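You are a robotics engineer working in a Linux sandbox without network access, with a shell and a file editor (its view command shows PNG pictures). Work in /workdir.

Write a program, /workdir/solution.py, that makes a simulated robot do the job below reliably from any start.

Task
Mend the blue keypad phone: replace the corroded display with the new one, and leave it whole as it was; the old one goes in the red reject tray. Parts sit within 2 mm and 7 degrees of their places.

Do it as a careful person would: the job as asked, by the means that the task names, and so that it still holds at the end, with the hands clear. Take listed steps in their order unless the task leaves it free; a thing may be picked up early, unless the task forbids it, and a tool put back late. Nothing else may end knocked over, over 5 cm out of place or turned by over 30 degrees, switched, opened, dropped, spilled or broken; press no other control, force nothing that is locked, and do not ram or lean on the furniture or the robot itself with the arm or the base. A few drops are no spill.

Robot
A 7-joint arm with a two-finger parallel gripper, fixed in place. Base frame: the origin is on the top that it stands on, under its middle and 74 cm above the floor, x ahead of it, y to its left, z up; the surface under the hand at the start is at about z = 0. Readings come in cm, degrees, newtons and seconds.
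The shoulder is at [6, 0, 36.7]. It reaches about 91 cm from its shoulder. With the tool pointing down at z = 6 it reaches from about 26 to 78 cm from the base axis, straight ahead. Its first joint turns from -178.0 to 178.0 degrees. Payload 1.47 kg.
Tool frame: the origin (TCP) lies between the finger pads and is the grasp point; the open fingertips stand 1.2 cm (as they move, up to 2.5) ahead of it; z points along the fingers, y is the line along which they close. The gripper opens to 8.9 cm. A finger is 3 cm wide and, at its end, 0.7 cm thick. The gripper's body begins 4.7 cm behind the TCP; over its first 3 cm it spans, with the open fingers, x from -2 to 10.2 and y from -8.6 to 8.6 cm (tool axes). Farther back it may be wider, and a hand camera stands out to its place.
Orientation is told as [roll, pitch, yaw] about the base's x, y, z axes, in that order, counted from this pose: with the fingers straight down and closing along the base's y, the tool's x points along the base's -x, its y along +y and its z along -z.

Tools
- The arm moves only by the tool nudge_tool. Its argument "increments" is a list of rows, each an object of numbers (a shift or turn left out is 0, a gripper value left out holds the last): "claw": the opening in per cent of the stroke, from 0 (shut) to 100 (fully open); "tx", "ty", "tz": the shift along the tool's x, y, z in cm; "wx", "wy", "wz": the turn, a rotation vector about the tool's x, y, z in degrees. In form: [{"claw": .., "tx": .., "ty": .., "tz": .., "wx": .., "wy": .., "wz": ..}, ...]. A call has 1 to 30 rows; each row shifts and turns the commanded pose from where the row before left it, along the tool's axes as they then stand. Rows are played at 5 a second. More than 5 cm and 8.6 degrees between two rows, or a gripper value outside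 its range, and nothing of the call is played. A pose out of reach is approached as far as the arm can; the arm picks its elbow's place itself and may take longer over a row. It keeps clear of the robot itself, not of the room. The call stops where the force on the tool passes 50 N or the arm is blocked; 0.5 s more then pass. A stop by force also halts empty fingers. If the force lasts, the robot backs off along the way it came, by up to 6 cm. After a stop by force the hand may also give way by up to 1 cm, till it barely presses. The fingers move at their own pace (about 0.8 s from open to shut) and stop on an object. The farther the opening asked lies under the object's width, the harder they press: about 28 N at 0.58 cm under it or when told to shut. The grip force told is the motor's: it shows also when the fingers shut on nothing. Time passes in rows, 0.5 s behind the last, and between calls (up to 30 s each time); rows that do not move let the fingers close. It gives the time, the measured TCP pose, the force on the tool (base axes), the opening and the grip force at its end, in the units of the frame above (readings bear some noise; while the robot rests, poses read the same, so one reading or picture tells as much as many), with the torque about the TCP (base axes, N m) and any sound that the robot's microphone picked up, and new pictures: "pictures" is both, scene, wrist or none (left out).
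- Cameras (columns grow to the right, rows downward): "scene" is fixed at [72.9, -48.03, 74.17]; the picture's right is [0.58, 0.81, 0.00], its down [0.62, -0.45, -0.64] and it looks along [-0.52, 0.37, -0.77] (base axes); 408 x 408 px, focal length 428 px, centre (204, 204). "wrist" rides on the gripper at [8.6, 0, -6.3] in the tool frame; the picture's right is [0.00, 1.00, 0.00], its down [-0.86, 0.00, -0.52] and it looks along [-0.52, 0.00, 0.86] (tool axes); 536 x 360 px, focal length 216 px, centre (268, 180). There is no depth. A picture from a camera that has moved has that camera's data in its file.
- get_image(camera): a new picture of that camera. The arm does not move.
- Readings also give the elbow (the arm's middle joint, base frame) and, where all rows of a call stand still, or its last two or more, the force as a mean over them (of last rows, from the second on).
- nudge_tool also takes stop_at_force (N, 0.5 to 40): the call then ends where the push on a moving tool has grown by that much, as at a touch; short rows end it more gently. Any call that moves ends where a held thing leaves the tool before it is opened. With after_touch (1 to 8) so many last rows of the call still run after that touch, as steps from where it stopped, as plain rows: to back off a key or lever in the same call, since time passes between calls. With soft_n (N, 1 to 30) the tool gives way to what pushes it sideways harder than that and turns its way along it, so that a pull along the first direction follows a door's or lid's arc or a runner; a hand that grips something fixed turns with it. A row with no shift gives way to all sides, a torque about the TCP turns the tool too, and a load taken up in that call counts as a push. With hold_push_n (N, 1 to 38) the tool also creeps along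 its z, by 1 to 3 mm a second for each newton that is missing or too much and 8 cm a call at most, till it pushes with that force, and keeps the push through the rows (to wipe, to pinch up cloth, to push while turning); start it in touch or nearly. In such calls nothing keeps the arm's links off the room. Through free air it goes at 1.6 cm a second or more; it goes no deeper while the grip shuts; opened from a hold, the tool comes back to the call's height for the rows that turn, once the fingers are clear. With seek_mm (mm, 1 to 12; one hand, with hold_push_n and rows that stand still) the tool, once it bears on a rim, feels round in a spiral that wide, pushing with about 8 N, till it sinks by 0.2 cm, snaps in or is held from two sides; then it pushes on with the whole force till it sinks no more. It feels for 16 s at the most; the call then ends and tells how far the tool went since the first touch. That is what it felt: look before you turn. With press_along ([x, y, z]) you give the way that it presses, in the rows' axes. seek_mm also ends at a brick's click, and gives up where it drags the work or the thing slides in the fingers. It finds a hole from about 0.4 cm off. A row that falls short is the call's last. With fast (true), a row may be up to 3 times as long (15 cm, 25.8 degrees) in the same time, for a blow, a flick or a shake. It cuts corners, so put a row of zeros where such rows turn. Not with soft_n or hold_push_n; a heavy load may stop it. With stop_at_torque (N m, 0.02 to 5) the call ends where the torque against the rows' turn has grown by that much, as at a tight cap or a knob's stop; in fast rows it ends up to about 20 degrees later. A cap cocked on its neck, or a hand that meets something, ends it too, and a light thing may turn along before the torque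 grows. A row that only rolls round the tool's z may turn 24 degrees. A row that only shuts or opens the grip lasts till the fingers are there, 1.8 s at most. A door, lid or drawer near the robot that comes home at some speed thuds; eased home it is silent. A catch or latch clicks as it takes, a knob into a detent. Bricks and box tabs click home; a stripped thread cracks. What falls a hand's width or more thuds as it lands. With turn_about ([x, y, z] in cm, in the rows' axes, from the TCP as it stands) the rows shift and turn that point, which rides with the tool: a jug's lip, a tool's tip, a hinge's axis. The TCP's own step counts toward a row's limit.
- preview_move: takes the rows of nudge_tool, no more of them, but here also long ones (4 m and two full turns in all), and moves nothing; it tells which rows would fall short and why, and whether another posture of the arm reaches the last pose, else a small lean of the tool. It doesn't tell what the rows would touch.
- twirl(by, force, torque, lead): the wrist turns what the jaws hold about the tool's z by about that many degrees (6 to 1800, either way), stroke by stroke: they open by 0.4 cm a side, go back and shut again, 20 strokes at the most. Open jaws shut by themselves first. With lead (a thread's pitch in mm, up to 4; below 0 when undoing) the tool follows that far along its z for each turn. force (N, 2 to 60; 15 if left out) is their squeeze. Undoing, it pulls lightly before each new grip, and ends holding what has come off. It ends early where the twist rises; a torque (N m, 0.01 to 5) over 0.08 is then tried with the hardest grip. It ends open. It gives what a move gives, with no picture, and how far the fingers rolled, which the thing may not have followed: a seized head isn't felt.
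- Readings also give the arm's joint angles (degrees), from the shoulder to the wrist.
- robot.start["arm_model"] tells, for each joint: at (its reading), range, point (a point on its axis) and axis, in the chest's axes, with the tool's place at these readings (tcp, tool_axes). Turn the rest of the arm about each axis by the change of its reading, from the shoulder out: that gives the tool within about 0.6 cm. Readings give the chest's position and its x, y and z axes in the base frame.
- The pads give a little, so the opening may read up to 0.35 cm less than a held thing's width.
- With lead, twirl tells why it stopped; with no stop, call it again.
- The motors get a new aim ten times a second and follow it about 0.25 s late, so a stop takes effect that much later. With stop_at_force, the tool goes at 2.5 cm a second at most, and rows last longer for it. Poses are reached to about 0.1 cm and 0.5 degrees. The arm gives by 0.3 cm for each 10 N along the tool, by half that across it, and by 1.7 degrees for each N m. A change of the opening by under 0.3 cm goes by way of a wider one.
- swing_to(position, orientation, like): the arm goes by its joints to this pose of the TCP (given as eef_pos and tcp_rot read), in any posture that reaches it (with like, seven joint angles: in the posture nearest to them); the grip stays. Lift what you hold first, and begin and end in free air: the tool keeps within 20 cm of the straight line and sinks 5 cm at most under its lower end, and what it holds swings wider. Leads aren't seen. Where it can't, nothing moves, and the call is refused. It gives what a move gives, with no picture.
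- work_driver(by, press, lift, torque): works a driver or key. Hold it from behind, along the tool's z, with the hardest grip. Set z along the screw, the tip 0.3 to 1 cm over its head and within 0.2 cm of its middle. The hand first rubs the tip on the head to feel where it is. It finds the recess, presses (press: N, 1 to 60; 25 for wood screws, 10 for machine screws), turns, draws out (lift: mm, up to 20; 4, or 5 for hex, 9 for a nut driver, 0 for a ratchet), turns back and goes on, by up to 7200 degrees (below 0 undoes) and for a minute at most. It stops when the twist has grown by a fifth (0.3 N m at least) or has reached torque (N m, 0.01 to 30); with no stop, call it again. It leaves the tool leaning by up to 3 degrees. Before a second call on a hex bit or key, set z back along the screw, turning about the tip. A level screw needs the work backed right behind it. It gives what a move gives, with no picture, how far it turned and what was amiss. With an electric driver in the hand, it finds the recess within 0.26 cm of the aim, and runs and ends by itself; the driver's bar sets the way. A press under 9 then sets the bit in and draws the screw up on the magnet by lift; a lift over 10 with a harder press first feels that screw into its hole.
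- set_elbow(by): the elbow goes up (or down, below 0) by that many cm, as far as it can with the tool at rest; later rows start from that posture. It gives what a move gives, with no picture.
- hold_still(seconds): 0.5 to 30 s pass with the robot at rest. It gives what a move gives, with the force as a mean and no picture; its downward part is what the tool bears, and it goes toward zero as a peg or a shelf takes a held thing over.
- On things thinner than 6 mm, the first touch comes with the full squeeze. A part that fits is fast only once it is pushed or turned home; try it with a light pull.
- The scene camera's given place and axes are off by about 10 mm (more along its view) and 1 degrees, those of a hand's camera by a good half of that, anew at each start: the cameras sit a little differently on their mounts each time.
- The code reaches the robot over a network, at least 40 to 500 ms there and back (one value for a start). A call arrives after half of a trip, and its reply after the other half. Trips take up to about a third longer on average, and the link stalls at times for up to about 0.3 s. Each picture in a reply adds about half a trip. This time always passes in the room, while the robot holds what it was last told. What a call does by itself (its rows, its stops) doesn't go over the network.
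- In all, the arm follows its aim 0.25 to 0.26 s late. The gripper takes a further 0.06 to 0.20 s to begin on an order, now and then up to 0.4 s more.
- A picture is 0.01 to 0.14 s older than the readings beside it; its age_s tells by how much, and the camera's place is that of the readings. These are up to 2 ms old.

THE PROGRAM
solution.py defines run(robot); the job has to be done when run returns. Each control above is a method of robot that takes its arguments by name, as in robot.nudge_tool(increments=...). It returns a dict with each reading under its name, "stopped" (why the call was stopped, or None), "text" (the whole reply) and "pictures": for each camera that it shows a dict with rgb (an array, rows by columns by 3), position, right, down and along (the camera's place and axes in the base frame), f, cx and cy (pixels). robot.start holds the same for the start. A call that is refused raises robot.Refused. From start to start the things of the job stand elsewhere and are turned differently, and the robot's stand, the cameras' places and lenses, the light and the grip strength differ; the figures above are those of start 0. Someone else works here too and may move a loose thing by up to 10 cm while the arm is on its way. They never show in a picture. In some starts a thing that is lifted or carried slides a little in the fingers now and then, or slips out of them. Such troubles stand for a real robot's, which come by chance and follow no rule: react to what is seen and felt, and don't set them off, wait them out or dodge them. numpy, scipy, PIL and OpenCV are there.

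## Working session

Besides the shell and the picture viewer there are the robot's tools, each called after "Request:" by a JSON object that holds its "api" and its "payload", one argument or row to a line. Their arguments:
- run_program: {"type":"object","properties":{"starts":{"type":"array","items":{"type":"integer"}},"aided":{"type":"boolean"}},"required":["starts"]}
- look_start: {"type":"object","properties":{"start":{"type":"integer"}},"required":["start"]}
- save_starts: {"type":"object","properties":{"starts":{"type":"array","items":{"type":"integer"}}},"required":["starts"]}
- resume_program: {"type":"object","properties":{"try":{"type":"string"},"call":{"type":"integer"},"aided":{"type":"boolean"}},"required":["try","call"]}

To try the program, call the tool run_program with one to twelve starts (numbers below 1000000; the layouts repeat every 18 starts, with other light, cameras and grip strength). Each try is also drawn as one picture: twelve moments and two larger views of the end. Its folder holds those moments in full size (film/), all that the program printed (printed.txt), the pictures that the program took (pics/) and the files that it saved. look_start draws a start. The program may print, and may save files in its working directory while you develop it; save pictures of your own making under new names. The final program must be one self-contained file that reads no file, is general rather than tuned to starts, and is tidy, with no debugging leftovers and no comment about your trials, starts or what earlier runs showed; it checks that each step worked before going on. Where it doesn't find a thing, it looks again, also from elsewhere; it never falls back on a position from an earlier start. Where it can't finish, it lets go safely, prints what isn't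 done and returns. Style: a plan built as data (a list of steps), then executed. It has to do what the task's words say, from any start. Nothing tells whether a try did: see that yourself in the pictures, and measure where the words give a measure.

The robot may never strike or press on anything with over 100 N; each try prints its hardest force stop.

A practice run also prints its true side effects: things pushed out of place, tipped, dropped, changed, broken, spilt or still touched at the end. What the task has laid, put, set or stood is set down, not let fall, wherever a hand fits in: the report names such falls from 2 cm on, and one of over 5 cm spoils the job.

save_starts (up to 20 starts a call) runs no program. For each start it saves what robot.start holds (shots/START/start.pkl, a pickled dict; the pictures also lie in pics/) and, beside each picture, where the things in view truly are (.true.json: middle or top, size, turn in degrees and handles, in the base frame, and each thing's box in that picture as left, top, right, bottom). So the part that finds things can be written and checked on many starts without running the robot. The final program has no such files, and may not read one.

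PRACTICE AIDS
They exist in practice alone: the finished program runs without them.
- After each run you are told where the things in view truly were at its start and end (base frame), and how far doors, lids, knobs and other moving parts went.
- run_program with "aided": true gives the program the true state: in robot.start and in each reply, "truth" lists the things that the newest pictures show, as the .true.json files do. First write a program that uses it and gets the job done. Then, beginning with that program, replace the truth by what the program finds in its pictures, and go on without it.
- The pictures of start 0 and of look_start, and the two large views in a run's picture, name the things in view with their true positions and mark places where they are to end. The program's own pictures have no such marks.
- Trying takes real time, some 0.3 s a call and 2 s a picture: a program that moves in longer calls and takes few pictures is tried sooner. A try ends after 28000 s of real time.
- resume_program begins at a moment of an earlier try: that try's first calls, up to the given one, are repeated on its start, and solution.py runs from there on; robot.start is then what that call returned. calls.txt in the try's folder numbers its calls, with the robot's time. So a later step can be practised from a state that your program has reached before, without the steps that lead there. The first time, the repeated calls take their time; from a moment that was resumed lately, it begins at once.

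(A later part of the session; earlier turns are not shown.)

Request:
{"api": "run_program", "payload": {
  "starts": [16],
  "aided": true
}}

```text
start 16: the program ran to its end; ended at 228 s after 159 calls; force stops 0; side effects: none; picture: runs/023_start16/film.png
truly, at the start (base frame, cm): new display middle [56.5, 7.8, 1.6], turned -32.0 degrees; phone fascia middle [35.0, 10.0, 2.2], turned 0.0 degrees; grey inner housing middle [35.0, 10.0, 2.7], turned 0.0 degrees; blue battery cover middle [35.0, 10.0, 3.7], turned 0.0 degrees; tray top [16.5, 14.2, 0.4], turned 15.0 degrees; leaflet middle [35.0, 32.4, 13.3], turned 0.0 degrees; small parts board middle [56.5, 7.8, 0.7], turned -32.0 degrees; red reject tray middle [16.5, 14.2, 1.0], turned 15.0 degrees
truly, at the end (base frame, cm): keypad middle [37.6, 10.0, 2.2], turned 0.0 degrees; new display middle [32.0, 10.0, 2.2], turned 0.0 degrees; red circuit board middle [35.6, -2.1, 2.2], turned 1.0 degrees; round speaker middle [31.7, -2.1, 2.4], turned 0.0 degrees; purple keypad-phone battery middle [35.4, -2.0, 1.7], turned 0.0 degrees; phone fascia middle [35.0, 10.0, 2.2], turned 0.0 degrees; grey inner housing middle [33.6, -2.0, 0.9], turned 0.0 degrees; blue battery cover middle [49.8, -0.5, 0.4], turned 0.0 degrees; corroded display middle [16.7, 13.8, 0.7], turned -165.0 degrees; tray top [16.5, 14.1, 0.4], turned 15.0 degrees; red reject tray middle [16.5, 14.1, 1.0], turned 15.0 degrees; leaflet middle [35.0, 32.4, 13.3], turned 0.0 degrees; small parts board middle [56.5, 7.8, 0.7], turned -32.0 degrees
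Done: find the phone.
Done: measure the phone and the room around it.
Done: find the new display and the reject tray.
Done: take off the battery cover.
Done: take out the inner housing with the battery.
Done: lift out the circuit board.
Done: put the corroded display in the reject tray.
Trying again: the hand did not get where it was sent.
Trying again: the fingers did not close on the new display.
Stopped: the part slipped out of the fingers.
Not done: seat the new display; put the circuit board back on its pins; snap the inner housing back; snap the battery cover back; move the hand clear.
```

```bash
cd /workdir; cut -c1-250 runs/023_start16/log.txt
```

```text
[    0 c  0 cpu   1]     search phone fascia 1.07 (34.59 10.24 0.02 yaw -0.1 tilt 0.1) 1.07 (34.60 10.24 -0.01 yaw 179.9 tilt 0.3) 
[    0 c  0 cpu   1]     search phone fascia 0.99 (36.35 9.18 -0.01 yaw 0.5 tilt 0.4) 0.98 (36.33 9.21 -0.07 yaw -179.6 tilt 0.3) 
[    9 c  3 cpu   2]       picture wrist 
[    9 c  3 cpu   3]     search phone fascia 1.10 (35.29 9.74 -0.01 yaw -0.1 tilt 0.4) 1.10 (35.28 9.74 -0.06 yaw 179.9 tilt 0.3) 0.44 (47.97 26.64 0.11 yaw -15.4 tilt 0.4) 0.44 (47.98 26.66 -0.02 yaw 163.8 tilt 0.1) TRUE (35.00 10.00 1.60 yaw 0.0 ti
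[    9 c  3 cpu   4]     search leaflet 0.85 (-0.14 12.87 0.04 yaw -1.1 tilt 0.2) 0.61 (4.02 12.76 -0.06 yaw -0.8 tilt 0.1) 0.49 (16.51 10.69 0.05 yaw -7.8 tilt 0.6) 0.37 (-0.64 18.25 0.06 yaw -33.1 tilt 0.4) TRUE (-0.31 22.66 0.00 yaw 0.1 tilt 0)
[    9 c  3 cpu   4] PRINT Done: find the phone.
[   13 c  5 cpu   4]       picture wrist 
[   15 c  7 cpu   4]       picture wrist 
[   17 c  9 cpu   4]       picture wrist 
[   19 c 11 cpu   4]       picture wrist 
[   19 c 11 cpu   6]     calibrate 5 [ 0.12  0.48  0.28  0.43 -0.41 -0.7 ] phone [34.93  9.94  0.  ] 0.30585430570048855 q [np.float64(1.11), np.float64(1.03), np.float64(0.97), np.float64(0.9), np.float64(0.95)] dir [np.float64(0.998), np.float64(0.
[   19 c 11 cpu   8]     track leaflet 5 q 0.68 (-0.12 12.73 0.12 yaw -0.3 tilt 0.5) from (0.30 12.68 0.00 yaw -1.5 tilt 0.0) TRUE (0.19 22.46 0.00 yaw -0.3 tilt 0)
[   19 c 11 cpu   8] PRINT Done: measure the phone and the room around it.
[   19 c 12 cpu   8]       picture scene 
[   19 c 12 cpu   8]     search new display 0.93 (22.91 -2.39 -0.02 yaw -32.3 tilt 0.3) 0.67 (23.73 -4.46 3.47 yaw -4.8 tilt 0.5) TRUE (21.56 -2.25 1.30 yaw -32.3 tilt 0)
[   27 c 15 cpu   9]       picture wrist 
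[   27 c 15 cpu   9]   look_at (22.91 -2.39 -0.02 yaw -0.3 tilt 0.0) 10 ('(20.84 -2.58 9.90 yaw -0.4 tilt 0.2)', 'psi -9')
[   27 c 15 cpu   9]     search new display 1.12 (21.38 -2.32 1.18 yaw -32.1 tilt 1.5) 1.11 (21.39 -2.32 1.19 yaw -33.1 tilt 2.5) 0.73 (21.99 -2.63 2.58 yaw -20.1 tilt 6.0) TRUE (21.56 -2.25 1.30 yaw -32.3 tilt 0)
[   31 c 18 cpu  10]       picture wrist 
[   31 c 18 cpu  10]   look_at (21.38 -2.32 1.18 yaw -0.3 tilt 0.0) 10 ('(21.49 -2.25 10.07 yaw 59.9 tilt 0.1)', 'psi 51')
[   31 c 18 cpu  10]     search new display 0.98 (21.34 -2.58 0.95 yaw -36.4 tilt 20.2) 0.92 (21.46 -2.41 1.14 yaw -28.4 tilt 8.1) TRUE (21.56 -2.25 1.30 yaw -32.3 tilt 0)
[   31 c 18 cpu  11]     track new display 2 q 1.05 (21.46 -2.32 1.32 yaw -32.5 tilt 0.8) from (21.38 -2.32 1.18 yaw -32.1 tilt 1.5) TRUE (21.56 -2.25 1.30 yaw -32.3 tilt 0)
[   31 c 18 cpu  11]     track new display 2 q 1.05 (21.46 -2.32 1.32 yaw -32.6 tilt 0.9) from (21.39 -2.32 1.19 yaw -33.1 tilt 2.5) TRUE (21.56 -2.25 1.30 yaw -32.3 tilt 0)
[   31 c 18 cpu  11]     track new display 2 q 1.05 (21.47 -2.32 1.33 yaw -32.3 tilt 0.4) from (21.99 -2.63 2.58 yaw -20.1 tilt 6.0) TRUE (21.56 -2.25 1.30 yaw -32.3 tilt 0)
[   31 c 18 cpu  12]     track new display 2 q 1.05 (21.49 -2.33 1.40 yaw -32.0 tilt 2.3) from (21.34 -2.58 0.95 yaw -36.4 tilt 20.2) TRUE (21.56 -2.25 1.30 yaw -32.3 tilt 0)
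[   31 c 18 cpu  12]     track new display 2 q 1.05 (21.46 -2.32 1.32 yaw -32.4 tilt 0.5) from (21.46 -2.41 1.14 yaw -28.4 tilt 8.1) TRUE (21.56 -2.25 1.30 yaw -32.3 tilt 0)
[   31 c 18 cpu  12]     track new display 2 q 1.05 (21.46 -2.32 1.32 yaw -32.5 tilt 0.8) from (21.47 -2.32 1.33 yaw -32.3 tilt 0.4) TRUE (21.56 -2.25 1.30 yaw -32.3 tilt 0)
[   31 c 19 cpu  12]       picture scene 
[   31 c 19 cpu  13]     search red reject tray 1.07 (-17.48 3.44 -0.02 yaw -164.6 tilt 0.9) 1.07 (-17.47 3.50 -0.02 yaw 15.0 tilt 0.2) TRUE (-18.41 4.36 0.00 yaw 14.7 tilt 0)
[   38 c 22 cpu  13]       picture wrist 
[   38 c 22 cpu  13]   look_at (-17.48 3.44 -0.02 yaw -0.3 tilt 0.0) 10 ('(-13.53 5.36 9.84 yaw 59.8 tilt 0.3)', 'psi 15')
[   38 c 22 cpu  14]     search red reject tray 1.02 (-18.62 4.28 -0.05 yaw -164.6 tilt 0.3) 0.98 (-18.08 4.38 -0.04 yaw 14.0 tilt 0.3) 0.68 (-18.39 4.84 -0.01 yaw -146.6 tilt 0.4) TRUE (-18.41 4.36 0.00 yaw 14.7 tilt 0)
[   44 c 25 cpu  14]       picture wrist 
[   44 c 25 cpu  14]   look_at (-18.62 4.28 -0.05 yaw -0.3 tilt 0.0) 10 ('(-16.62 8.38 10.07 yaw -30.2 tilt 0.4)', 'psi -86')
[   44 c 25 cpu  15]     search red reject tray 1.07 (-18.56 4.28 -0.15 yaw -165.1 tilt 0.4) 1.05 (-18.32 4.34 -0.04 yaw 14.9 tilt 0.6) TRUE (-18.41 4.36 0.00 yaw 14.7 tilt 0)
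[   44 c 25 cpu  15]     track red reject tray 2 q 1.06 (-18.61 4.26 -0.13 yaw -165.0 tilt 0.8) from (-18.62 4.28 -0.05 yaw -164.6 tilt 0.3) TRUE (-18.41 4.36 0.00 yaw 14.7 tilt 0)
[   44 c 25 cpu  15]     track red reject tray 2 q 1.00 (-18.24 4.36 -0.12 yaw 14.9 tilt 0.2) from (-18.08 4.38 -0.04 yaw 14.0 tilt 0.3) TRUE (-18.41 4.36 0.00 yaw 14.7 tilt 0)
[   44 c 25 cpu  16]     track red reject tray 2 q 1.05 (-18.61 4.27 -0.12 yaw -164.9 tilt 0.7) from (-18.39 4.84 -0.01 yaw -146.6 tilt 0.4) TRUE (-18.41 4.36 0.00 yaw 14.7 tilt 0)
[   44 c 25 cpu  16]     track red reject tray 2 q 1.05 (-18.64 4.25 -0.17 yaw -165.0 tilt 0.4) from (-18.56 4.28 -0.15 yaw -165.1 tilt 0.4) TRUE (-18.41 4.36 0.00 yaw 14.7 tilt 0)
[   44 c 25 cpu  16]     track red reject tray 2 q 1.00 (-18.30 4.35 -0.07 yaw 14.7 tilt 0.8) from (-18.32 4.34 -0.04 yaw 14.9 tilt 0.6) TRUE (-18.41 4.36 0.00 yaw 14.7 tilt 0)
[   44 c 25 cpu  17]     track red reject tray 2 q 1.06 (-18.62 4.26 -0.14 yaw -165.0 tilt 0.9) from (-18.61 4.26 -0.13 yaw -165.0 tilt 0.8) TRUE (-18.41 4.36 0.00 yaw 14.7 tilt 0)
[   44 c 25 cpu  17] PRINT Done: find the new display and the reject tray.
[   44 c 25 cpu  17]   choose battery cover OnTable ((5.6, 0.1, 0, 0.0, False, 0, False, 0.0), 6.6, 'psi -19')
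[   50 c 28 cpu  17]       picture wrist 
[   50 c 28 cpu  18]     track blue battery cover 1 q 1.02 (0.22 0.01 3.43 yaw 0.0 tilt 0.7) from (-0.00 0.00 3.30 yaw 0.0 tilt 0.0) TRUE (0.07 0.06 3.30 yaw -0.3 tilt 0)
[   54 c 30 cpu  18]     feel False F 2.5 miss [0.06 0.01 0.06] None
[   59 c 32 cpu  18]       EVENT None ['heard: pop']
[   63 c 34 cpu  18]   carried to (15.00 -10.50 0.00 yaw 0.0 tilt 0.0) at (15.11 -10.47 3.11 yaw 0.2 tilt 0.4)
[   66 c 35 cpu  18]     feel True F 2.5 miss [-0.07 -0.06  0.14] (14.93 -10.55 0.14 yaw -0.0 tilt 0.1)
[   69 c 38 cpu  18]       picture wrist 
[   69 c 38 cpu  19]     track blue battery cover 1 q 1.03 (14.78 -10.62 0.03 yaw -0.0 tilt 0.5) from (14.93 -10.55 0.14 yaw -0.0 tilt 0.0) TRUE (14.81 -10.51 0.00 yaw -0.3 tilt 0)
[   69 c 38 cpu  19] PRINT Done: take off the battery cover.
[   69 c 38 cpu  19]   choose inner housing OnTable ((5.4, 0.4, 0, 0.0, False, 0, False, 0.0), 6.4, 'psi -19')
[   73 c 41 cpu  19]       picture wrist 
[   73 c 41 cpu  20]     track grey inner housing 1 q 1.07 (-0.01 0.02 1.99 yaw -0.0 tilt 0.3) from (-0.00 0.00 1.90 yaw 0.0 tilt 0.0) TRUE (0.07 0.06 1.90 yaw -0.3 tilt 0)
[   77 c 43 cpu  20]     feel False F 2.5 miss [ 0.06 -0.06  0.12] None
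[   81 c 45 cpu  20]       EVENT None ['heard: pop']
[   85 c 47 cpu  20]   carried to (-1.50 -12.00 0.00 yaw 0.0 tilt 0.0) at (-1.53 -12.08 3.26 yaw -0.0 tilt 0.1)
[   88 c 48 cpu  20]     feel True F 2.5 miss [0.06 0.   0.15] (-1.44 -11.99 0.15 yaw -0.0 tilt 0.1)
[   91 c 51 cpu  20]       picture wrist 
[   91 c 51 cpu  21]     track grey inner housing 1 q 0.97 (-1.44 -12.04 0.09 yaw 0.2 tilt 0.3) from (-1.44 -11.99 0.15 yaw -0.0 tilt 0.0) TRUE (-1.40 -11.93 0.00 yaw -0.3 tilt 0)
[   91 c 51 cpu  21] PRINT Done: take out the inner housing with the battery.
[   91 c 51 cpu  21]   choose circuit board OnBattery ((4.5, -0.35, 0, 0.0, False, 0, False, 0.0), 5.5, 'psi -19')
[   94 c 54 cpu  21]       picture wrist 
[   94 c 54 cpu  21]     track red circuit board 1 q 1.06 (0.03 -0.02 2.60 yaw 0.0 tilt 0.6) from (-0.00 0.00 2.50 yaw 0.0 tilt 0.0) TRUE (0.17 0.06 2.50 yaw -0.3 tilt 0)
[   98 c 56 cpu  21]     feel False F 2.5 miss [0.03 0.04 0.04] None
[  105 c 60 cpu  21]   carried to (0.35 -12.03 2.10 yaw 0.2 tilt 0.3) at (0.31 -12.10 3.41 yaw 0.2 tilt 0.4)
[  107 c 61 cpu  21]     feel True F 2.5 miss [0.13 0.   0.05] (0.48 -12.03 2.15 yaw 0.1 tilt 0.4)
[  110 c 64 cpu  21]       picture wrist 
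[  110 c 64 cpu  22]     track red circuit board 1 q 1.04 (0.44 -12.07 2.03 yaw 0.3 tilt 0.5) from (0.48 -12.03 2.15 yaw 0.1 tilt 0.0) TRUE (0.60 -12.04 2.00 yaw 0.7 tilt 0)
[  110 c 64 cpu  22] PRINT Done: lift out the circuit board.
[  110 c 64 cpu  23]       preview 19 row 19 (row 19: the arm would meet the robot's body; short by 0.8 cm and 1.0 degrees; no clear posture reaches
[  110 c 64 cpu  23]   choose corroded display InTray ((3.8, 0.08, 0.0, 0.0, False, -15, False, 2.8266666666666667), 4.8, 'psi -21')
[  115 c 67 cpu  23]       picture wrist 
[  115 c 67 cpu  23]     track corroded display 1 q 1.13 (-3.01 0.02 2.01 yaw -0.0 tilt 0.4) from (-3.00 0.00 2.00 yaw 0.0 tilt 0.0) TRUE (-2.93 0.08 2.00 yaw -0.3 tilt 0)
[  119 c 69 cpu  23]     feel False F 2.5 miss [ 0.04  0.02 -0.03] None
[  133 c 74 cpu  23]   carried to (-18.62 4.26 0.26 yaw -165.0 tilt 0.9) at (-18.61 4.28 3.27 yaw -165.1 tilt 1.2)
[  133 c 75 cpu  23]       picture wrist 
[  133 c 75 cpu  24]     track red reject tray 1 q 0.04 (-18.54 4.28 -0.14 yaw -165.2 tilt 0.9) from (-18.62 4.26 -0.14 yaw -165.0 tilt 0.9) TRUE (-18.41 4.36 0.00 yaw 14.7 tilt 0)
[  136 c 77 cpu  24]       picture wrist 
[  136 c 77 cpu  24]   look_at (-18.62 4.26 -0.14 yaw -0.3 tilt 0.0) 10 ('(-12.57 4.24 7.01 yaw 119.8 tilt 0.1)', 'psi 79')
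[  136 c 77 cpu  25]     search red reject tray 0.85 (-18.46 4.50 -0.02 yaw 15.3 tilt 0.1) 0.84 (-18.49 4.54 -0.06 yaw -165.1 tilt 0.7) 0.63 (-18.51 4.50 -0.03 yaw 179.2 tilt 0.7) TRUE (-18.41 4.36 0.00 yaw 14.7 tilt 0)
[  141 c 79 cpu  25]       picture wrist 
[  141 c 79 cpu  25]   look_at (-18.46 4.50 -0.02 yaw -0.3 tilt 0.0) 10 ('(-14.48 6.47 6.97 yaw 29.9 tilt 0.1)', 'psi -18')
[  141 c 79 cpu  25]     search red reject tray 0.68 (-18.65 4.21 -0.02 yaw -165.1 tilt 0.7) 0.64 (-18.66 4.18 0.00 yaw 15.0 tilt 0.4) TRUE (-18.41 4.36 0.00 yaw 14.7 tilt 0)
[  141 c 79 cpu  25]     track red reject tray 2 q 0.72 (-18.66 4.44 0.01 yaw 15.2 tilt 0.5) from (-18.46 4.50 -0.02 yaw 15.3 tilt 0.1) TRUE (-18.41 4.36 0.00 yaw 14.7 tilt 0)
[  141 c 79 cpu  26]     track red reject tray 2 q 0.71 (-18.71 4.49 -0.03 yaw -165.2 tilt 0.8) from (-18.49 4.54 -0.06 yaw -165.1 tilt 0.7) TRUE (-18.41 4.36 0.00 yaw 14.7 tilt 0)
[  141 c 79 cpu  26]     track red reject tray 2 q 0.72 (-18.68 4.49 -0.03 yaw -165.1 tilt 1.0) from (-18.51 4.50 -0.03 yaw 179.2 tilt 0.7) TRUE (-18.41 4.36 0.00 yaw 14.7 tilt 0)
[  141 c 79 cpu  26]     track red reject tray 2 q 0.72 (-18.68 4.49 -0.02 yaw -165.0 tilt 0.9) from (-18.65 4.21 -0.02 yaw -165.1 tilt 0.7) TRUE (-18.41 4.36 0.00 yaw 14.7 tilt 0)
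[  141 c 79 cpu  26]     track red reject tray 2 q 0.68 (-18.69 4.45 0.07 yaw 15.0 tilt 0.4) from (-18.66 4.18 0.00 yaw 15.0 tilt 0.4) TRUE (-18.41 4.36 0.00 yaw 14.7 tilt 0)
[  141 c 79 cpu  26]     track red reject tray 2 q 0.72 (-18.68 4.50 -0.03 yaw -165.1 tilt 1.1) from (-18.68 4.49 -0.03 yaw -165.1 tilt 1.0) TRUE (-18.41 4.36 0.00 yaw 14.7 tilt 0)
[  149 c 80 cpu  26]   carried to (-18.07 4.14 0.37 yaw -165.1 tilt 1.1) at (-18.08 4.26 3.20 yaw -165.3 tilt 1.1)
[  152 c 81 cpu  26]     feel True F 2.5 miss [-0.02 -0.14  0.13] (-18.10 4.00 0.50 yaw -165.4 tilt 1.1)
[  155 c 84 cpu  27]       picture wrist 
[  155 c 84 cpu  27]     track corroded display 1 q -0.23 (-18.28 3.96 0.48 yaw -165.4 tilt 0.1) from (-18.10 4.00 0.50 yaw -165.4 tilt 0.0) TRUE (-18.21 3.96 0.40 yaw -165.3 tilt 0)
[  162 c 87 cpu  27]       picture wrist 
[  162 c 87 cpu  27]   look_at (-18.10 4.00 0.50 yaw -0.3 tilt 0.0) 10 ('(-14.16 6.01 9.98 yaw 59.3 tilt 0.2)', 'psi 12')
[  162 c 87 cpu  28]     search corroded display 1.10 (-18.38 3.61 0.13 yaw -166.5 tilt 4.4) 0.92 (-18.86 3.34 -0.17 yaw -141.3 tilt 14.8) 0.65 (-16.48 6.57 4.34 yaw -150.8 tilt 23.9) TRUE (-18.21 3.96 0.40 yaw -165.3 tilt 0)
[  168 c 90 cpu  28]       picture wrist 
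[  168 c 90 cpu  28]   look_at (-18.38 3.61 0.13 yaw -0.3 tilt 0.0) 10 ('(-12.29 5.53 9.98 yaw 149.7 tilt 0.1)', 'psi 107')
[  168 c 90 cpu  29]     search corroded display 1.10 (-18.22 3.85 0.51 yaw -164.8 tilt 4.5) 0.94 (-18.62 3.26 -0.67 yaw -179.1 tilt 31.6) TRUE (-18.21 3.96 0.40 yaw -165.3 tilt 0)
[  168 c 90 cpu  29]     track corroded display 2 q 1.10 (-18.22 3.81 0.45 yaw -165.4 tilt 3.6) from (-18.38 3.61 0.13 yaw -166.5 tilt 4.4) TRUE (-18.21 3.96 0.40 yaw -165.3 tilt 0)
[  168 c 90 cpu  29]     track corroded display 2 q 1.10 (-18.22 3.82 0.46 yaw -165.0 tilt 2.7) from (-18.86 3.34 -0.17 yaw -141.3 tilt 14.8) TRUE (-18.21 3.96 0.40 yaw -165.3 tilt 0)
[  168 c 90 cpu  29]     track corroded display 2 q 0.44 (-16.88 5.77 3.26 yaw -154.0 tilt 16.1) from (-16.48 6.57 4.34 yaw -150.8 tilt 23.9) TRUE (-18.21 3.96 0.40 yaw -165.3 tilt 0)
[  168 c 90 cpu  30]     track corroded display 2 q 1.10 (-18.22 3.82 0.46 yaw -165.4 tilt 3.7) from (-18.22 3.85 0.51 yaw -164.8 tilt 4.5) TRUE (-18.21 3.96 0.40 yaw -165.3 tilt 0)
[  168 c 90 cpu  30]     track corroded display 2 q 1.10 (-18.22 3.81 0.44 yaw -165.5 tilt 3.4) from (-18.62 3.26 -0.67 yaw -179.1 tilt 31.6) TRUE (-18.21 3.96 0.40 yaw -165.3 tilt 0)
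[  168 c 90 cpu  30]     track corroded display 2 q 1.10 (-18.22 3.82 0.45 yaw -165.4 tilt 3.6) from (-18.22 3.82 0.46 yaw -165.4 tilt 3.7) TRUE (-18.21 3.96 0.40 yaw -165.3 tilt 0)
[  168 c 90 cpu  30] PRINT Done: put the corroded display in the reject tray.
[  168 c 90 cpu  30]   choose new display InPhone ((3.8, 0.15, 0, 0.0, False, 0, False, 0.0), 4.8, 'psi -41')
[  179 c 93 cpu  30]       picture wrist 
[  179 c 93 cpu  30]     track new display 1 q 1.05 (21.40 -2.25 1.26 yaw -32.2 tilt 0.6) from (21.46 -2.32 1.32 yaw -32.5 tilt 0.8) TRUE (21.56 -2.25 1.30 yaw -32.3 tilt 0)
[  180 c 94 cpu  30] PRINT Trying again: the hand did not get where it was sent.
[  181 c 95 cpu  31]       preview 2 row 1 (row 1: joint 7 at its end (1 is at the shoulder); short by 2.0 cm and 1.0 degrees; another posture of t
[  181 c 95 cpu  31]       preview 2 row 1 (row 1: joint 7 at its end (1 is at the shoulder); short by 2.0 cm and 1.0 degrees; another posture of t
[  181 c 95 cpu  31]       preview 2 row 1 (row 1: joint 7 at its end (1 is at the shoulder); short by 2.0 cm and 1.0 degrees; another posture of t
[  181 c 95 cpu  31]       preview 2 row 1 (row 1: joint 7 at its end (1 is at the shoulder); short by 2.0 cm and 1.0 degrees; another posture of t
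[  181 c 95 cpu  31]       preview 2 row 1 (row 1: joint 7 at its end (1 is at the shoulder); short by 2.0 cm and 1.0 degrees; another posture of t
[  181 c 95 cpu  31]       preview 2 row 1 (row 1: joint 7 at its end (1 is at the shoulder); short by 2.0 cm and 1.0 degrees; another posture of t
[  181 c 95 cpu  31]   choose new display InPhone ((3.8, 0.15, 0, 0.0, False, 0, False, 0.0), 4.8, 'psi 139')
[  189 c 98 cpu  31]       picture wrist 
[  189 c 98 cpu  31]     track new display 1 q 0.94 (21.73 -2.38 1.13 yaw -31.7 tilt 4.3) from (21.40 -2.25 1.26 yaw -32.2 tilt 0.6) TRUE (21.56 -2.25 1.30 yaw -32.3 tilt 0)
[  193 c100 cpu  31]     feel False F 2.5 miss [-0.01 -0.06  0.08] None
[  202 c104 cpu  31]   carried to (-3.00 0.00 2.00 yaw 0.0 tilt 0.0) at (-2.88 -0.06 3.48 yaw 0.2 tilt 0.1)
[  202 c105 cpu  31]       picture wrist 
[  202 c105 cpu  32]     track new display 1 q 0.99 (-3.09 -0.05 3.57 yaw 0.5 tilt 4.5) from (-2.88 -0.06 3.48 yaw 0.2 tilt 0.1) TRUE (-3.13 -0.02 3.40 yaw 0.7 tilt 4)
[  202 c105 cpu  32]   in hand [-0.23  0.01  0.01 -0.27 -4.47  0.34] w 3.83
[  206 c107 cpu  32]     feel True F 2.5 miss [-0.    0.05  0.14] (-3.00 0.05 2.14 yaw 0.0 tilt 0.2)
[  211 c110 cpu  32]     feel True F 2.5 miss [ 0.07 -0.09  0.12] (-2.93 -0.09 2.12 yaw 0.0 tilt 0.2)
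[  214 c113 cpu  32]       picture wrist 
[  214 c113 cpu  32]     track new display 1 q 1.15 (-2.83 -0.10 2.04 yaw 0.7 tilt 2.6) from (-2.93 -0.09 2.12 yaw 0.0 tilt 0.0) TRUE (-2.93 -0.12 2.00 yaw -0.3 tilt 3)
[  214 c113 cpu  32]   choose new display InPhone ((3.8, 0.15, 0, 0.0, False, 0, False, 0.0), 4.8, 'psi -20')
[  222 c116 cpu  32]       picture wrist 
[  222 c116 cpu  33]     track new display 1 q 1.21 (-2.99 -0.20 2.11 yaw -0.3 tilt 2.2) from (-2.83 -0.10 2.04 yaw 0.7 tilt 2.6) TRUE (-2.93 -0.12 2.00 yaw -0.3 tilt 3)
[  226 c118 cpu  33]     feel False F 2.5 miss [-0.06  0.06  0.04] None
[  227 c119 cpu  33] PRINT Trying again: the fingers did not close on the new display.
[  228 c120 cpu  33]       EVENT stopped in row 3: the held thing left the tool; the commanded pose is now the measured one []
[  228 c120 cpu  33] PRINT Stopped: the part slipped out of the fingers.
[  228 c120 cpu  33] PRINT Not done: seat the new display; put the circuit board back on its pins; snap the inner housing back; snap the battery cover back; move the hand clear.
[  228 c120 cpu  33] END
```

```bash
cd /workdir && ls && wc -l src/* && cat dev/build.sh && cat dev/wrap.py && cat src/p1*
```

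```text
a.png
b.png
dev
final.py
m_2.png
m_scene.png
m_wrist.png
pics
runs
shots
solution.py
src
start0
  183 src/p1.py
  281 src/p2.py
  210 src/p3.py
  218 src/p4.py
  424 src/p5.py
 1316 total
#!/bin/bash
cd /workdir; cat src/p[1-5].py > final.py
if [ "$1" = final ]; then cp final.py solution.py; else cat final.py dev/wrap.py "$@" > solution.py; fi
python -c "import ast;ast.parse(open('solution.py').read())" && wc -l final.py


# ======== DEV HARNESS
import pickle, time, traceback, functools
np.set_printoptions(precision=2, suppress=True, linewidth=200)
_LOG = open('log.txt', 'w'); _T0 = time.process_time(); _S = dict(t=0, n=0, W={}, m=None, depth=0)
_print = print
def log(*a): _print('[%5.0f c%3d cpu%4.0f]' % (_S['t'], _S['n'], time.process_time() - _T0), *a, file=_LOG, flush=True)
def print(*a): log('PRINT', *a); _print(*a)
NAMES = {id(COVER): 'blue battery cover', id(HOUSING): 'grey inner housing', id(BOARD): 'red circuit board', id(OLD_DISPLAY): 'corroded display',
         id(NEW_DISPLAY): 'new display', id(TRAY): 'red reject tray', id(LEAFLET): 'leaflet', id(PHONE): 'phone fascia'}
def PF(F):
    m = _S['m']; P = m.bench.phone.frame if m and m.bench.phone.frame is not None else np.eye(4)
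    G = inverse(P) @ F; return '(%.2f %.2f %.2f yaw %.1f tilt %.1f)' % (*G[:3, 3], heading(G), tilt(G))
def TR(shape):
    t = _S['W'].get(NAMES.get(id(shape)))
    return '' if not t else 'TRUE ' + PF(pose(*t['centre'][:2], t['foot_top_z'][0], yaw=t['yaw']))[:-9] + 'tilt %s)' % t['tilt']
class Spy:
    def __init__(s, r): s.r = r; s.start = r.start; s.Refused = r.Refused
    def __getattr__(s, name):
        def call(**k):
            if name == 'nudge_tool' and 'inject' in globals(): 
                o = inject(s, k)
                if o: return o
            o = getattr(s.r, name)(**k); _S['n'] += name != 'preview_move'; _S['t'] = o.get('t', _S['t'])
            for t in o.get('truth') or []: _S['W'][t['name']] = t
            extra = [x for x in o['text'].split('\n') if x.startswith(('heard', 'the '))]
            if name == 'preview_move':
                if 'would fall short' in o: log('      preview', len(k['increments']), o['would fall short'][:110])
            elif name == 'nudge_tool':
                if extra or (o['stopped'] and 'changed by' not in o['stopped']): log('      EVENT', o['stopped'], extra)
            elif name == 'get_image':
                m = _S['m']; log('      picture', k['camera'], extra or '')
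                pickle.dump(dict(pic=o['pictures'][k['camera']], truth=o.get('truth'), pose=m.arm.pose, width=m.arm.width, error=m.arm.wrist.error, table=m.arm.wrist.table,
                                 things={t.name: t.frame for t in m.bench.things}, load=m.load and (m.load.part.name, m.load.held)), open('%03d.pkl' % _S['n'], 'wb'))
            return o
        return call
def _wrap(owner, name, after=None, before=None):
    f = getattr(owner, name) if owner else globals()[name]
    @functools.wraps(f)
    def g(*a, **k):
        if before: before(*a, **k)
        _S['depth'] += name in ('search', 'calibrate')
        try: r = f(*a, **k)
        finally: _S['depth'] -= name in ('search', 'calibrate')
        if after: after(r, *a, **k)
        return r
    setattr(owner, name, g) if owner else globals().__setitem__(name, g)
_wrap(None, 'track', lambda r, sh, st, v, sp: _S['depth'] or log('    track', NAMES.get(id(sh)), len(v), 'q %.2f' % r[1], PF(r[0]), 'from', PF(st), TR(sh)))
_wrap(None, 'search', lambda r, sh, *a: log('    search', NAMES.get(id(sh)), ' '.join('%.2f %s' % (q, PF(F)) for F, q in r), TR(sh)))
_wrap(None, 'calibrate', lambda r, v, p: log('    calibrate', len(v), offset(np.eye(4), v[0].camera.error), 'phone', r[:3, 3], heading(r), 'q', [round(quality(PHONE, r, [x]), 2) for x in v],
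      'dir', [round(quality(COVER, r @ pose(z=3.3, yaw=y), v[1:]), 3) for y in (0, 180)], v[0].camera.table))
_wrap(Mender, 'choose', lambda r, m, part, t: log('  choose', part.name, type(t).__name__, r and (tuple(r[0].grip), r[0].opening, 'psi %.0f' % polar(part.frame @ r[0].frame)[5])))
_wrap(Mender, 'carry', lambda r, m, t: log('  carried to', PF(r), 'at', PF(m.arm.pose @ m.load.held)))
_wrap(Mender, 'look_at', lambda r, m, p, h, a=None: log('  look_at', PF(pose(*p)), h, r and (PF(m.arm.pose), 'psi %.0f' % polar(m.arm.pose)[5])))
_wrap(Mender, 'inspect_load', lambda r, m: log('  in hand', offset(inverse(m.load.grasp.frame), m.load.held), 'w', m.arm.width))
_wrap(Mender, 'press_home', lambda r, m, p: log('  pressed', p.latched))
_wrap(Arm, 'feel', lambda r, a, g, d, b, f=2.5: log('    feel', r, 'F', f, 'miss', (inverse(_S['m'].bench.phone.frame)[:3, :3] @ (a.pose[:3, 3] - g[:3, 3])), _S['m'].load and PF(a.pose @ _S['m'].load.held)))
_wrap(Mender, '__init__', None, lambda m, r: _S.__setitem__('m0', m))
_init = Mender.__init__
def _i(m, r): _init(m, r); _S['m'] = m
Mender.__init__ = _i
_run = run
def run(robot):
    try: _run(Spy(robot))
    except Exception: log(traceback.format_exc()); _print(traceback.format_exc()[-1500:])
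    log('END')
"""Mend the blue keypad phone: swap its corroded display for the new one and close it again.

Lengths are in cm, angles in degrees and forces in newtons.  Poses are 4 x 4 matrices in the
robot's base frame.  The frame of a thing lies in the middle of its underside, with x along it.
"""
import itertools
from collections import namedtuple

import cv2
import numpy as np
from scipy.optimize import least_squares
from scipy.spatial.transform import Rotation

RANDOM = np.random.default_rng(1)


class Trouble(Exception):
    """Something that keeps a step from being done."""


class Slip(Trouble):
    """The held part has left the fingers."""


class Lost(Trouble):
    """A thing was not found, wherever it was looked for."""


# ---------------------------------------------------------------- poses

def twist(vector):
    """Pose(s) from a shift and a rotation vector."""
    vector = np.asarray(vector, float)
    result = np.zeros(vector.shape[:-1] + (4, 4))
    result[..., :3, :3] = Rotation.from_rotvec(vector[..., 3:], degrees=True).as_matrix()
    result[..., :3, 3] = vector[..., :3]
    result[..., 3, 3] = 1
    return result


def pose(x=0.0, y=0.0, z=0.0, roll=0.0, pitch=0.0, yaw=0.0):
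    return twist([x, y, z, roll, pitch, yaw])


def inverse(frame):
    return np.linalg.inv(frame)


def offset(origin, frame):
    """Shift and rotation vector that lead from origin to frame, in origin's axes."""
    step = inverse(origin) @ frame
    return np.r_[step[:3, 3], Rotation.from_matrix(step[:3, :3]).as_rotvec(degrees=True)]


def place(frame, points):
    """Points given in a frame (or in many frames), seen from outside it."""
    return points @ np.swapaxes(frame[..., :3, :3], -1, -2) + frame[..., None, :3, 3]


def raised(frame, height):
    return pose(z=height) @ frame


def heading(frame):
    return np.degrees(np.arctan2(frame[1, 0], frame[0, 0]))


def tilt(frame):
    return np.degrees(np.arccos(min(1.0, abs(frame[2, 2]))))


def levelled(frame, height=0.0):
    return pose(frame[0, 3], frame[1, 3], height, yaw=heading(frame))


def distance(first, second):
    return np.linalg.norm(first[:3, 3] - second[:3, 3])


# ---------------------------------------------------------------- what the things look like

# A block's top shows its colour.  Its outline is "sharp" (good for measuring), "faint" or None.
Block = namedtuple("Block", "colour x y z outline corner", defaults=("sharp", 0.0))


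def spaced(low, high, step):
    """Middles of equal cells, about one step long, between low and high."""
    count = max(1, int(round((high - low) / step)))
    return low + (np.arange(count) + 0.5) * (high - low) / count


def rim(block, step):
    """Points along the outline of a block, each with its outward direction."""
    (x0, x1), (y0, y1), corner = block.x, block.y, block.corner
    if 2 * corner >= x1 - x0 - 1e-6:
        angles = np.radians(np.arange(0, 360, 45))
        return [((x0 + x1) / 2 + corner * c, (y0 + y1) / 2 + corner * s, c, s)
                for c, s in zip(np.cos(angles), np.sin(angles))]
    cut = max(corner, 0.15)
    along = spaced(x0 + cut, x1 - cut, step) if x1 - x0 > 2 * cut else []
    across = spaced(y0 + cut, y1 - cut, 0.7 * step) if y1 - y0 > 2 * cut else []
    return ([(x, y, 0, side) for x in along for y, side in ((y0, -1), (y1, 1))]
            + [(x, y, side, 0) for y in across for x, side in ((x0, -1), (x1, 1))])


class Shape:
    """A thing made of blocks: coloured spots and edges to see it by, and solids to keep clear of."""

    def __init__(self, blocks, clue, step, solids=None, frame=np.eye(4)):
        self.clue, self.frame = clue, frame
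        self.solids = np.array([block[1:4] for block in solids or blocks if block.z[1] > block.z[0]])
        spots, colours, edges = [], [], []
        for index, block in enumerate(blocks):
            grain = step / 2 if block.colour == clue and np.ptp(block.x) < 2 * step else step
            for x, y in itertools.product(spaced(*block.x, grain), spaced(*block.y, grain)):
                covered = any(b.x[0] - 0.1 < x < b.x[1] + 0.1 and b.y[0] - 0.1 < y < b.y[1] + 0.1
                              for b in blocks[index + 1:])
                if block.colour and not covered:
                    spots.append((x, y, block.z[1]))
                    colours.append(block.colour)
            for x, y, out_x, out_y in rim(block, 0.7 * step) if block.outline else []:
                wall, sharp = block.z[1] - block.z[0], block.outline == "sharp"
                edges.append((x, y, block.z[1], out_x, out_y, -wall, sharp, index))
                if wall:
                    edges.append((x, y, block.z[0], out_x, out_y, wall, sharp, index))
        edges = np.array(edges)
        self.spots, self.colours = place(frame, np.array(spots)), np.array(colours)
        self.edges = place(frame, edges[:, :3])
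        self.outward = np.c_[edges[:, 3:5], np.zeros(len(edges))] @ frame[:3, :3].T
        self.along = np.cross(frame[:3, 2], self.outward)
        self.wall = edges[:, 5]
        self.sharp = edges[:, 6] > 0
        self.block = edges[:, 7]


def span(first, second):
    return min(first, second), max(first, second)


def slots(height):
    return [Block(None, (x - 0.07, x + 0.07), (-0.65, 0.65), (height, height), "faint")
            for x in (-4.7, -4.3, -3.9, -3.5, -3.1)]


CORNERS = list(itertools.product((-1, 1), repeat=2))
PLATE = Block("dark", (-9, 9), (-5, 5), (0, 0.7), corner=0.6)
SCREWS = [Block(None, span(7.82 * a, 8.4 * a), span(3.82 * b, 4.4 * b), (0.83, 0.83), corner=0.29)
          for a, b in CORNERS]
GUIDES = [Block("amber", span(x0 * a, x1 * a), span(y0 * b, y1 * b), (1.76, 1.76))
          for x0, x1, y0, y1 in ((6.21, 6.66, 1.12, 2.75), (4.53, 6.16, 2.78, 3.25)) for a, b in CORNERS]
FASCIA = Block(None, (-6.1, 6.1), (-2.7, 2.7), (0.8, 2.0), None)
KEYPAD = Block(None, (0.3, 4.9), (-2.1, 2.1), (2.0, 2.5), None)
PINS = [Block(None, (x - 0.15, x + 0.15), (y - 0.15, y + 0.15), (2.0, 2.8), None)
        for x, y in ((-0.3, 1.7), (5.3, -1.3))]
LID = Block("blue", (-6.1, 6.1), (-2.7, 2.7), (0.07, 0.7), corner=0.8)
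TAB = Block("orange", (1.39, 2.14), (-1.03, 1.03), (0.47, 0.47))

PHONE = Shape([PLATE] + SCREWS + [LID._replace(z=(3.37, 4.0))], "blue", 1.0,
              [PLATE, FASCIA, KEYPAD] + PINS + [guide._replace(z=(0.8, 1.8)) for guide in GUIDES])
COVER = Shape([LID, Block("light", (0.7, 3.2), (-0.15, 0.15), (0.8, 0.8), "faint")] + slots(0.8), "blue", 0.8)
HOUSING = Shape([Block("grey", (-6.1, 6.1), (-2.7, 2.7), (-0.1, 1.34), corner=0.8),
                 Block(None, (-0.9, -0.06), (-1.9, 1.9), (1.4, 1.9), None),
                 Block("purple", (-0.06, 4.5), (-1.9, 1.9), (1.4, 1.87))] + slots(1.4), "purple", 0.8)
BOARD = Shape([Block("red", (-5.5, 5.7), (-2.25, 2.25), (0, 0.04)),
               Block("light", (-2.2, 0.2), (-1.9, 0.7), (0.32, 0.32)),
               Block("light", (1.1, 3.7), (0.06, 1.75), (0.26, 0.26)),
               Block(None, (-4.7, -2.9), (-0.9, 0.9), (0.1, 0.6), None),
               Block("dark", (-4.2, -3.4), (-0.4, 0.4), (0.6, 0.6), None)], "red", 0.7)
OLD_DISPLAY = Shape([Block("stained", (-2.2, 2.2), (-1.9, 1.9), (-0.03, 0.41)), TAB], "orange", 0.5)
NEW_DISPLAY = Shape([Block("light", (-2.2, 2.2), (-1.9, 1.9), (-0.03, 0.41)), TAB], "orange", 0.5)
STAND = Shape([Block("light", (-3.5, 3.5), (-3.0, 3.0), (0, 0.5)),
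               Block("light", (-1.6, 1.6), (-1.2, 1.2), (0.5, 1.1))], "light", 1.0)
TRAY = Shape([Block("red", (-6, 6), (-4.5, 4.5), (0, 2.0), corner=1.0)], "red", 1.0,
             [Block(None, (-6, 6), (-4.5, 4.5), (0, 0.4))]
             + [Block(None, span(5.6 * a, 6 * a), (-4.5, 4.5), (0, 2.0)) for a in (-1, 1)]
             + [Block(None, (-6, 6), span(4.1 * a, 4.5 * a), (0, 2.0)) for a in (-1, 1)])
LEAFLET = Shape([Block("table", (-21, 21), (-3, 0), (0, 0), None),
                 Block("paper", (-21, 21), (0.1, 9.7), (0, 0), "faint"),
                 Block("dark", (-14.5, -5.3), (3.3, 6.7), (0, 0), None),
                 Block("blue", (-13.5, -6.7), (5.5, 7.7), (0, 0), None),
                 Block("dark", (4.0, 16.3), (1.4, 8.2), (0, 0)),
                 Block("blue", (5.9, 14.3), (2.9, 6.7), (0, 0))], "blue", 1.2,
                [Block(None, (-21, 21), (0, 30.5), (-8, 0))], pose(roll=61))
```

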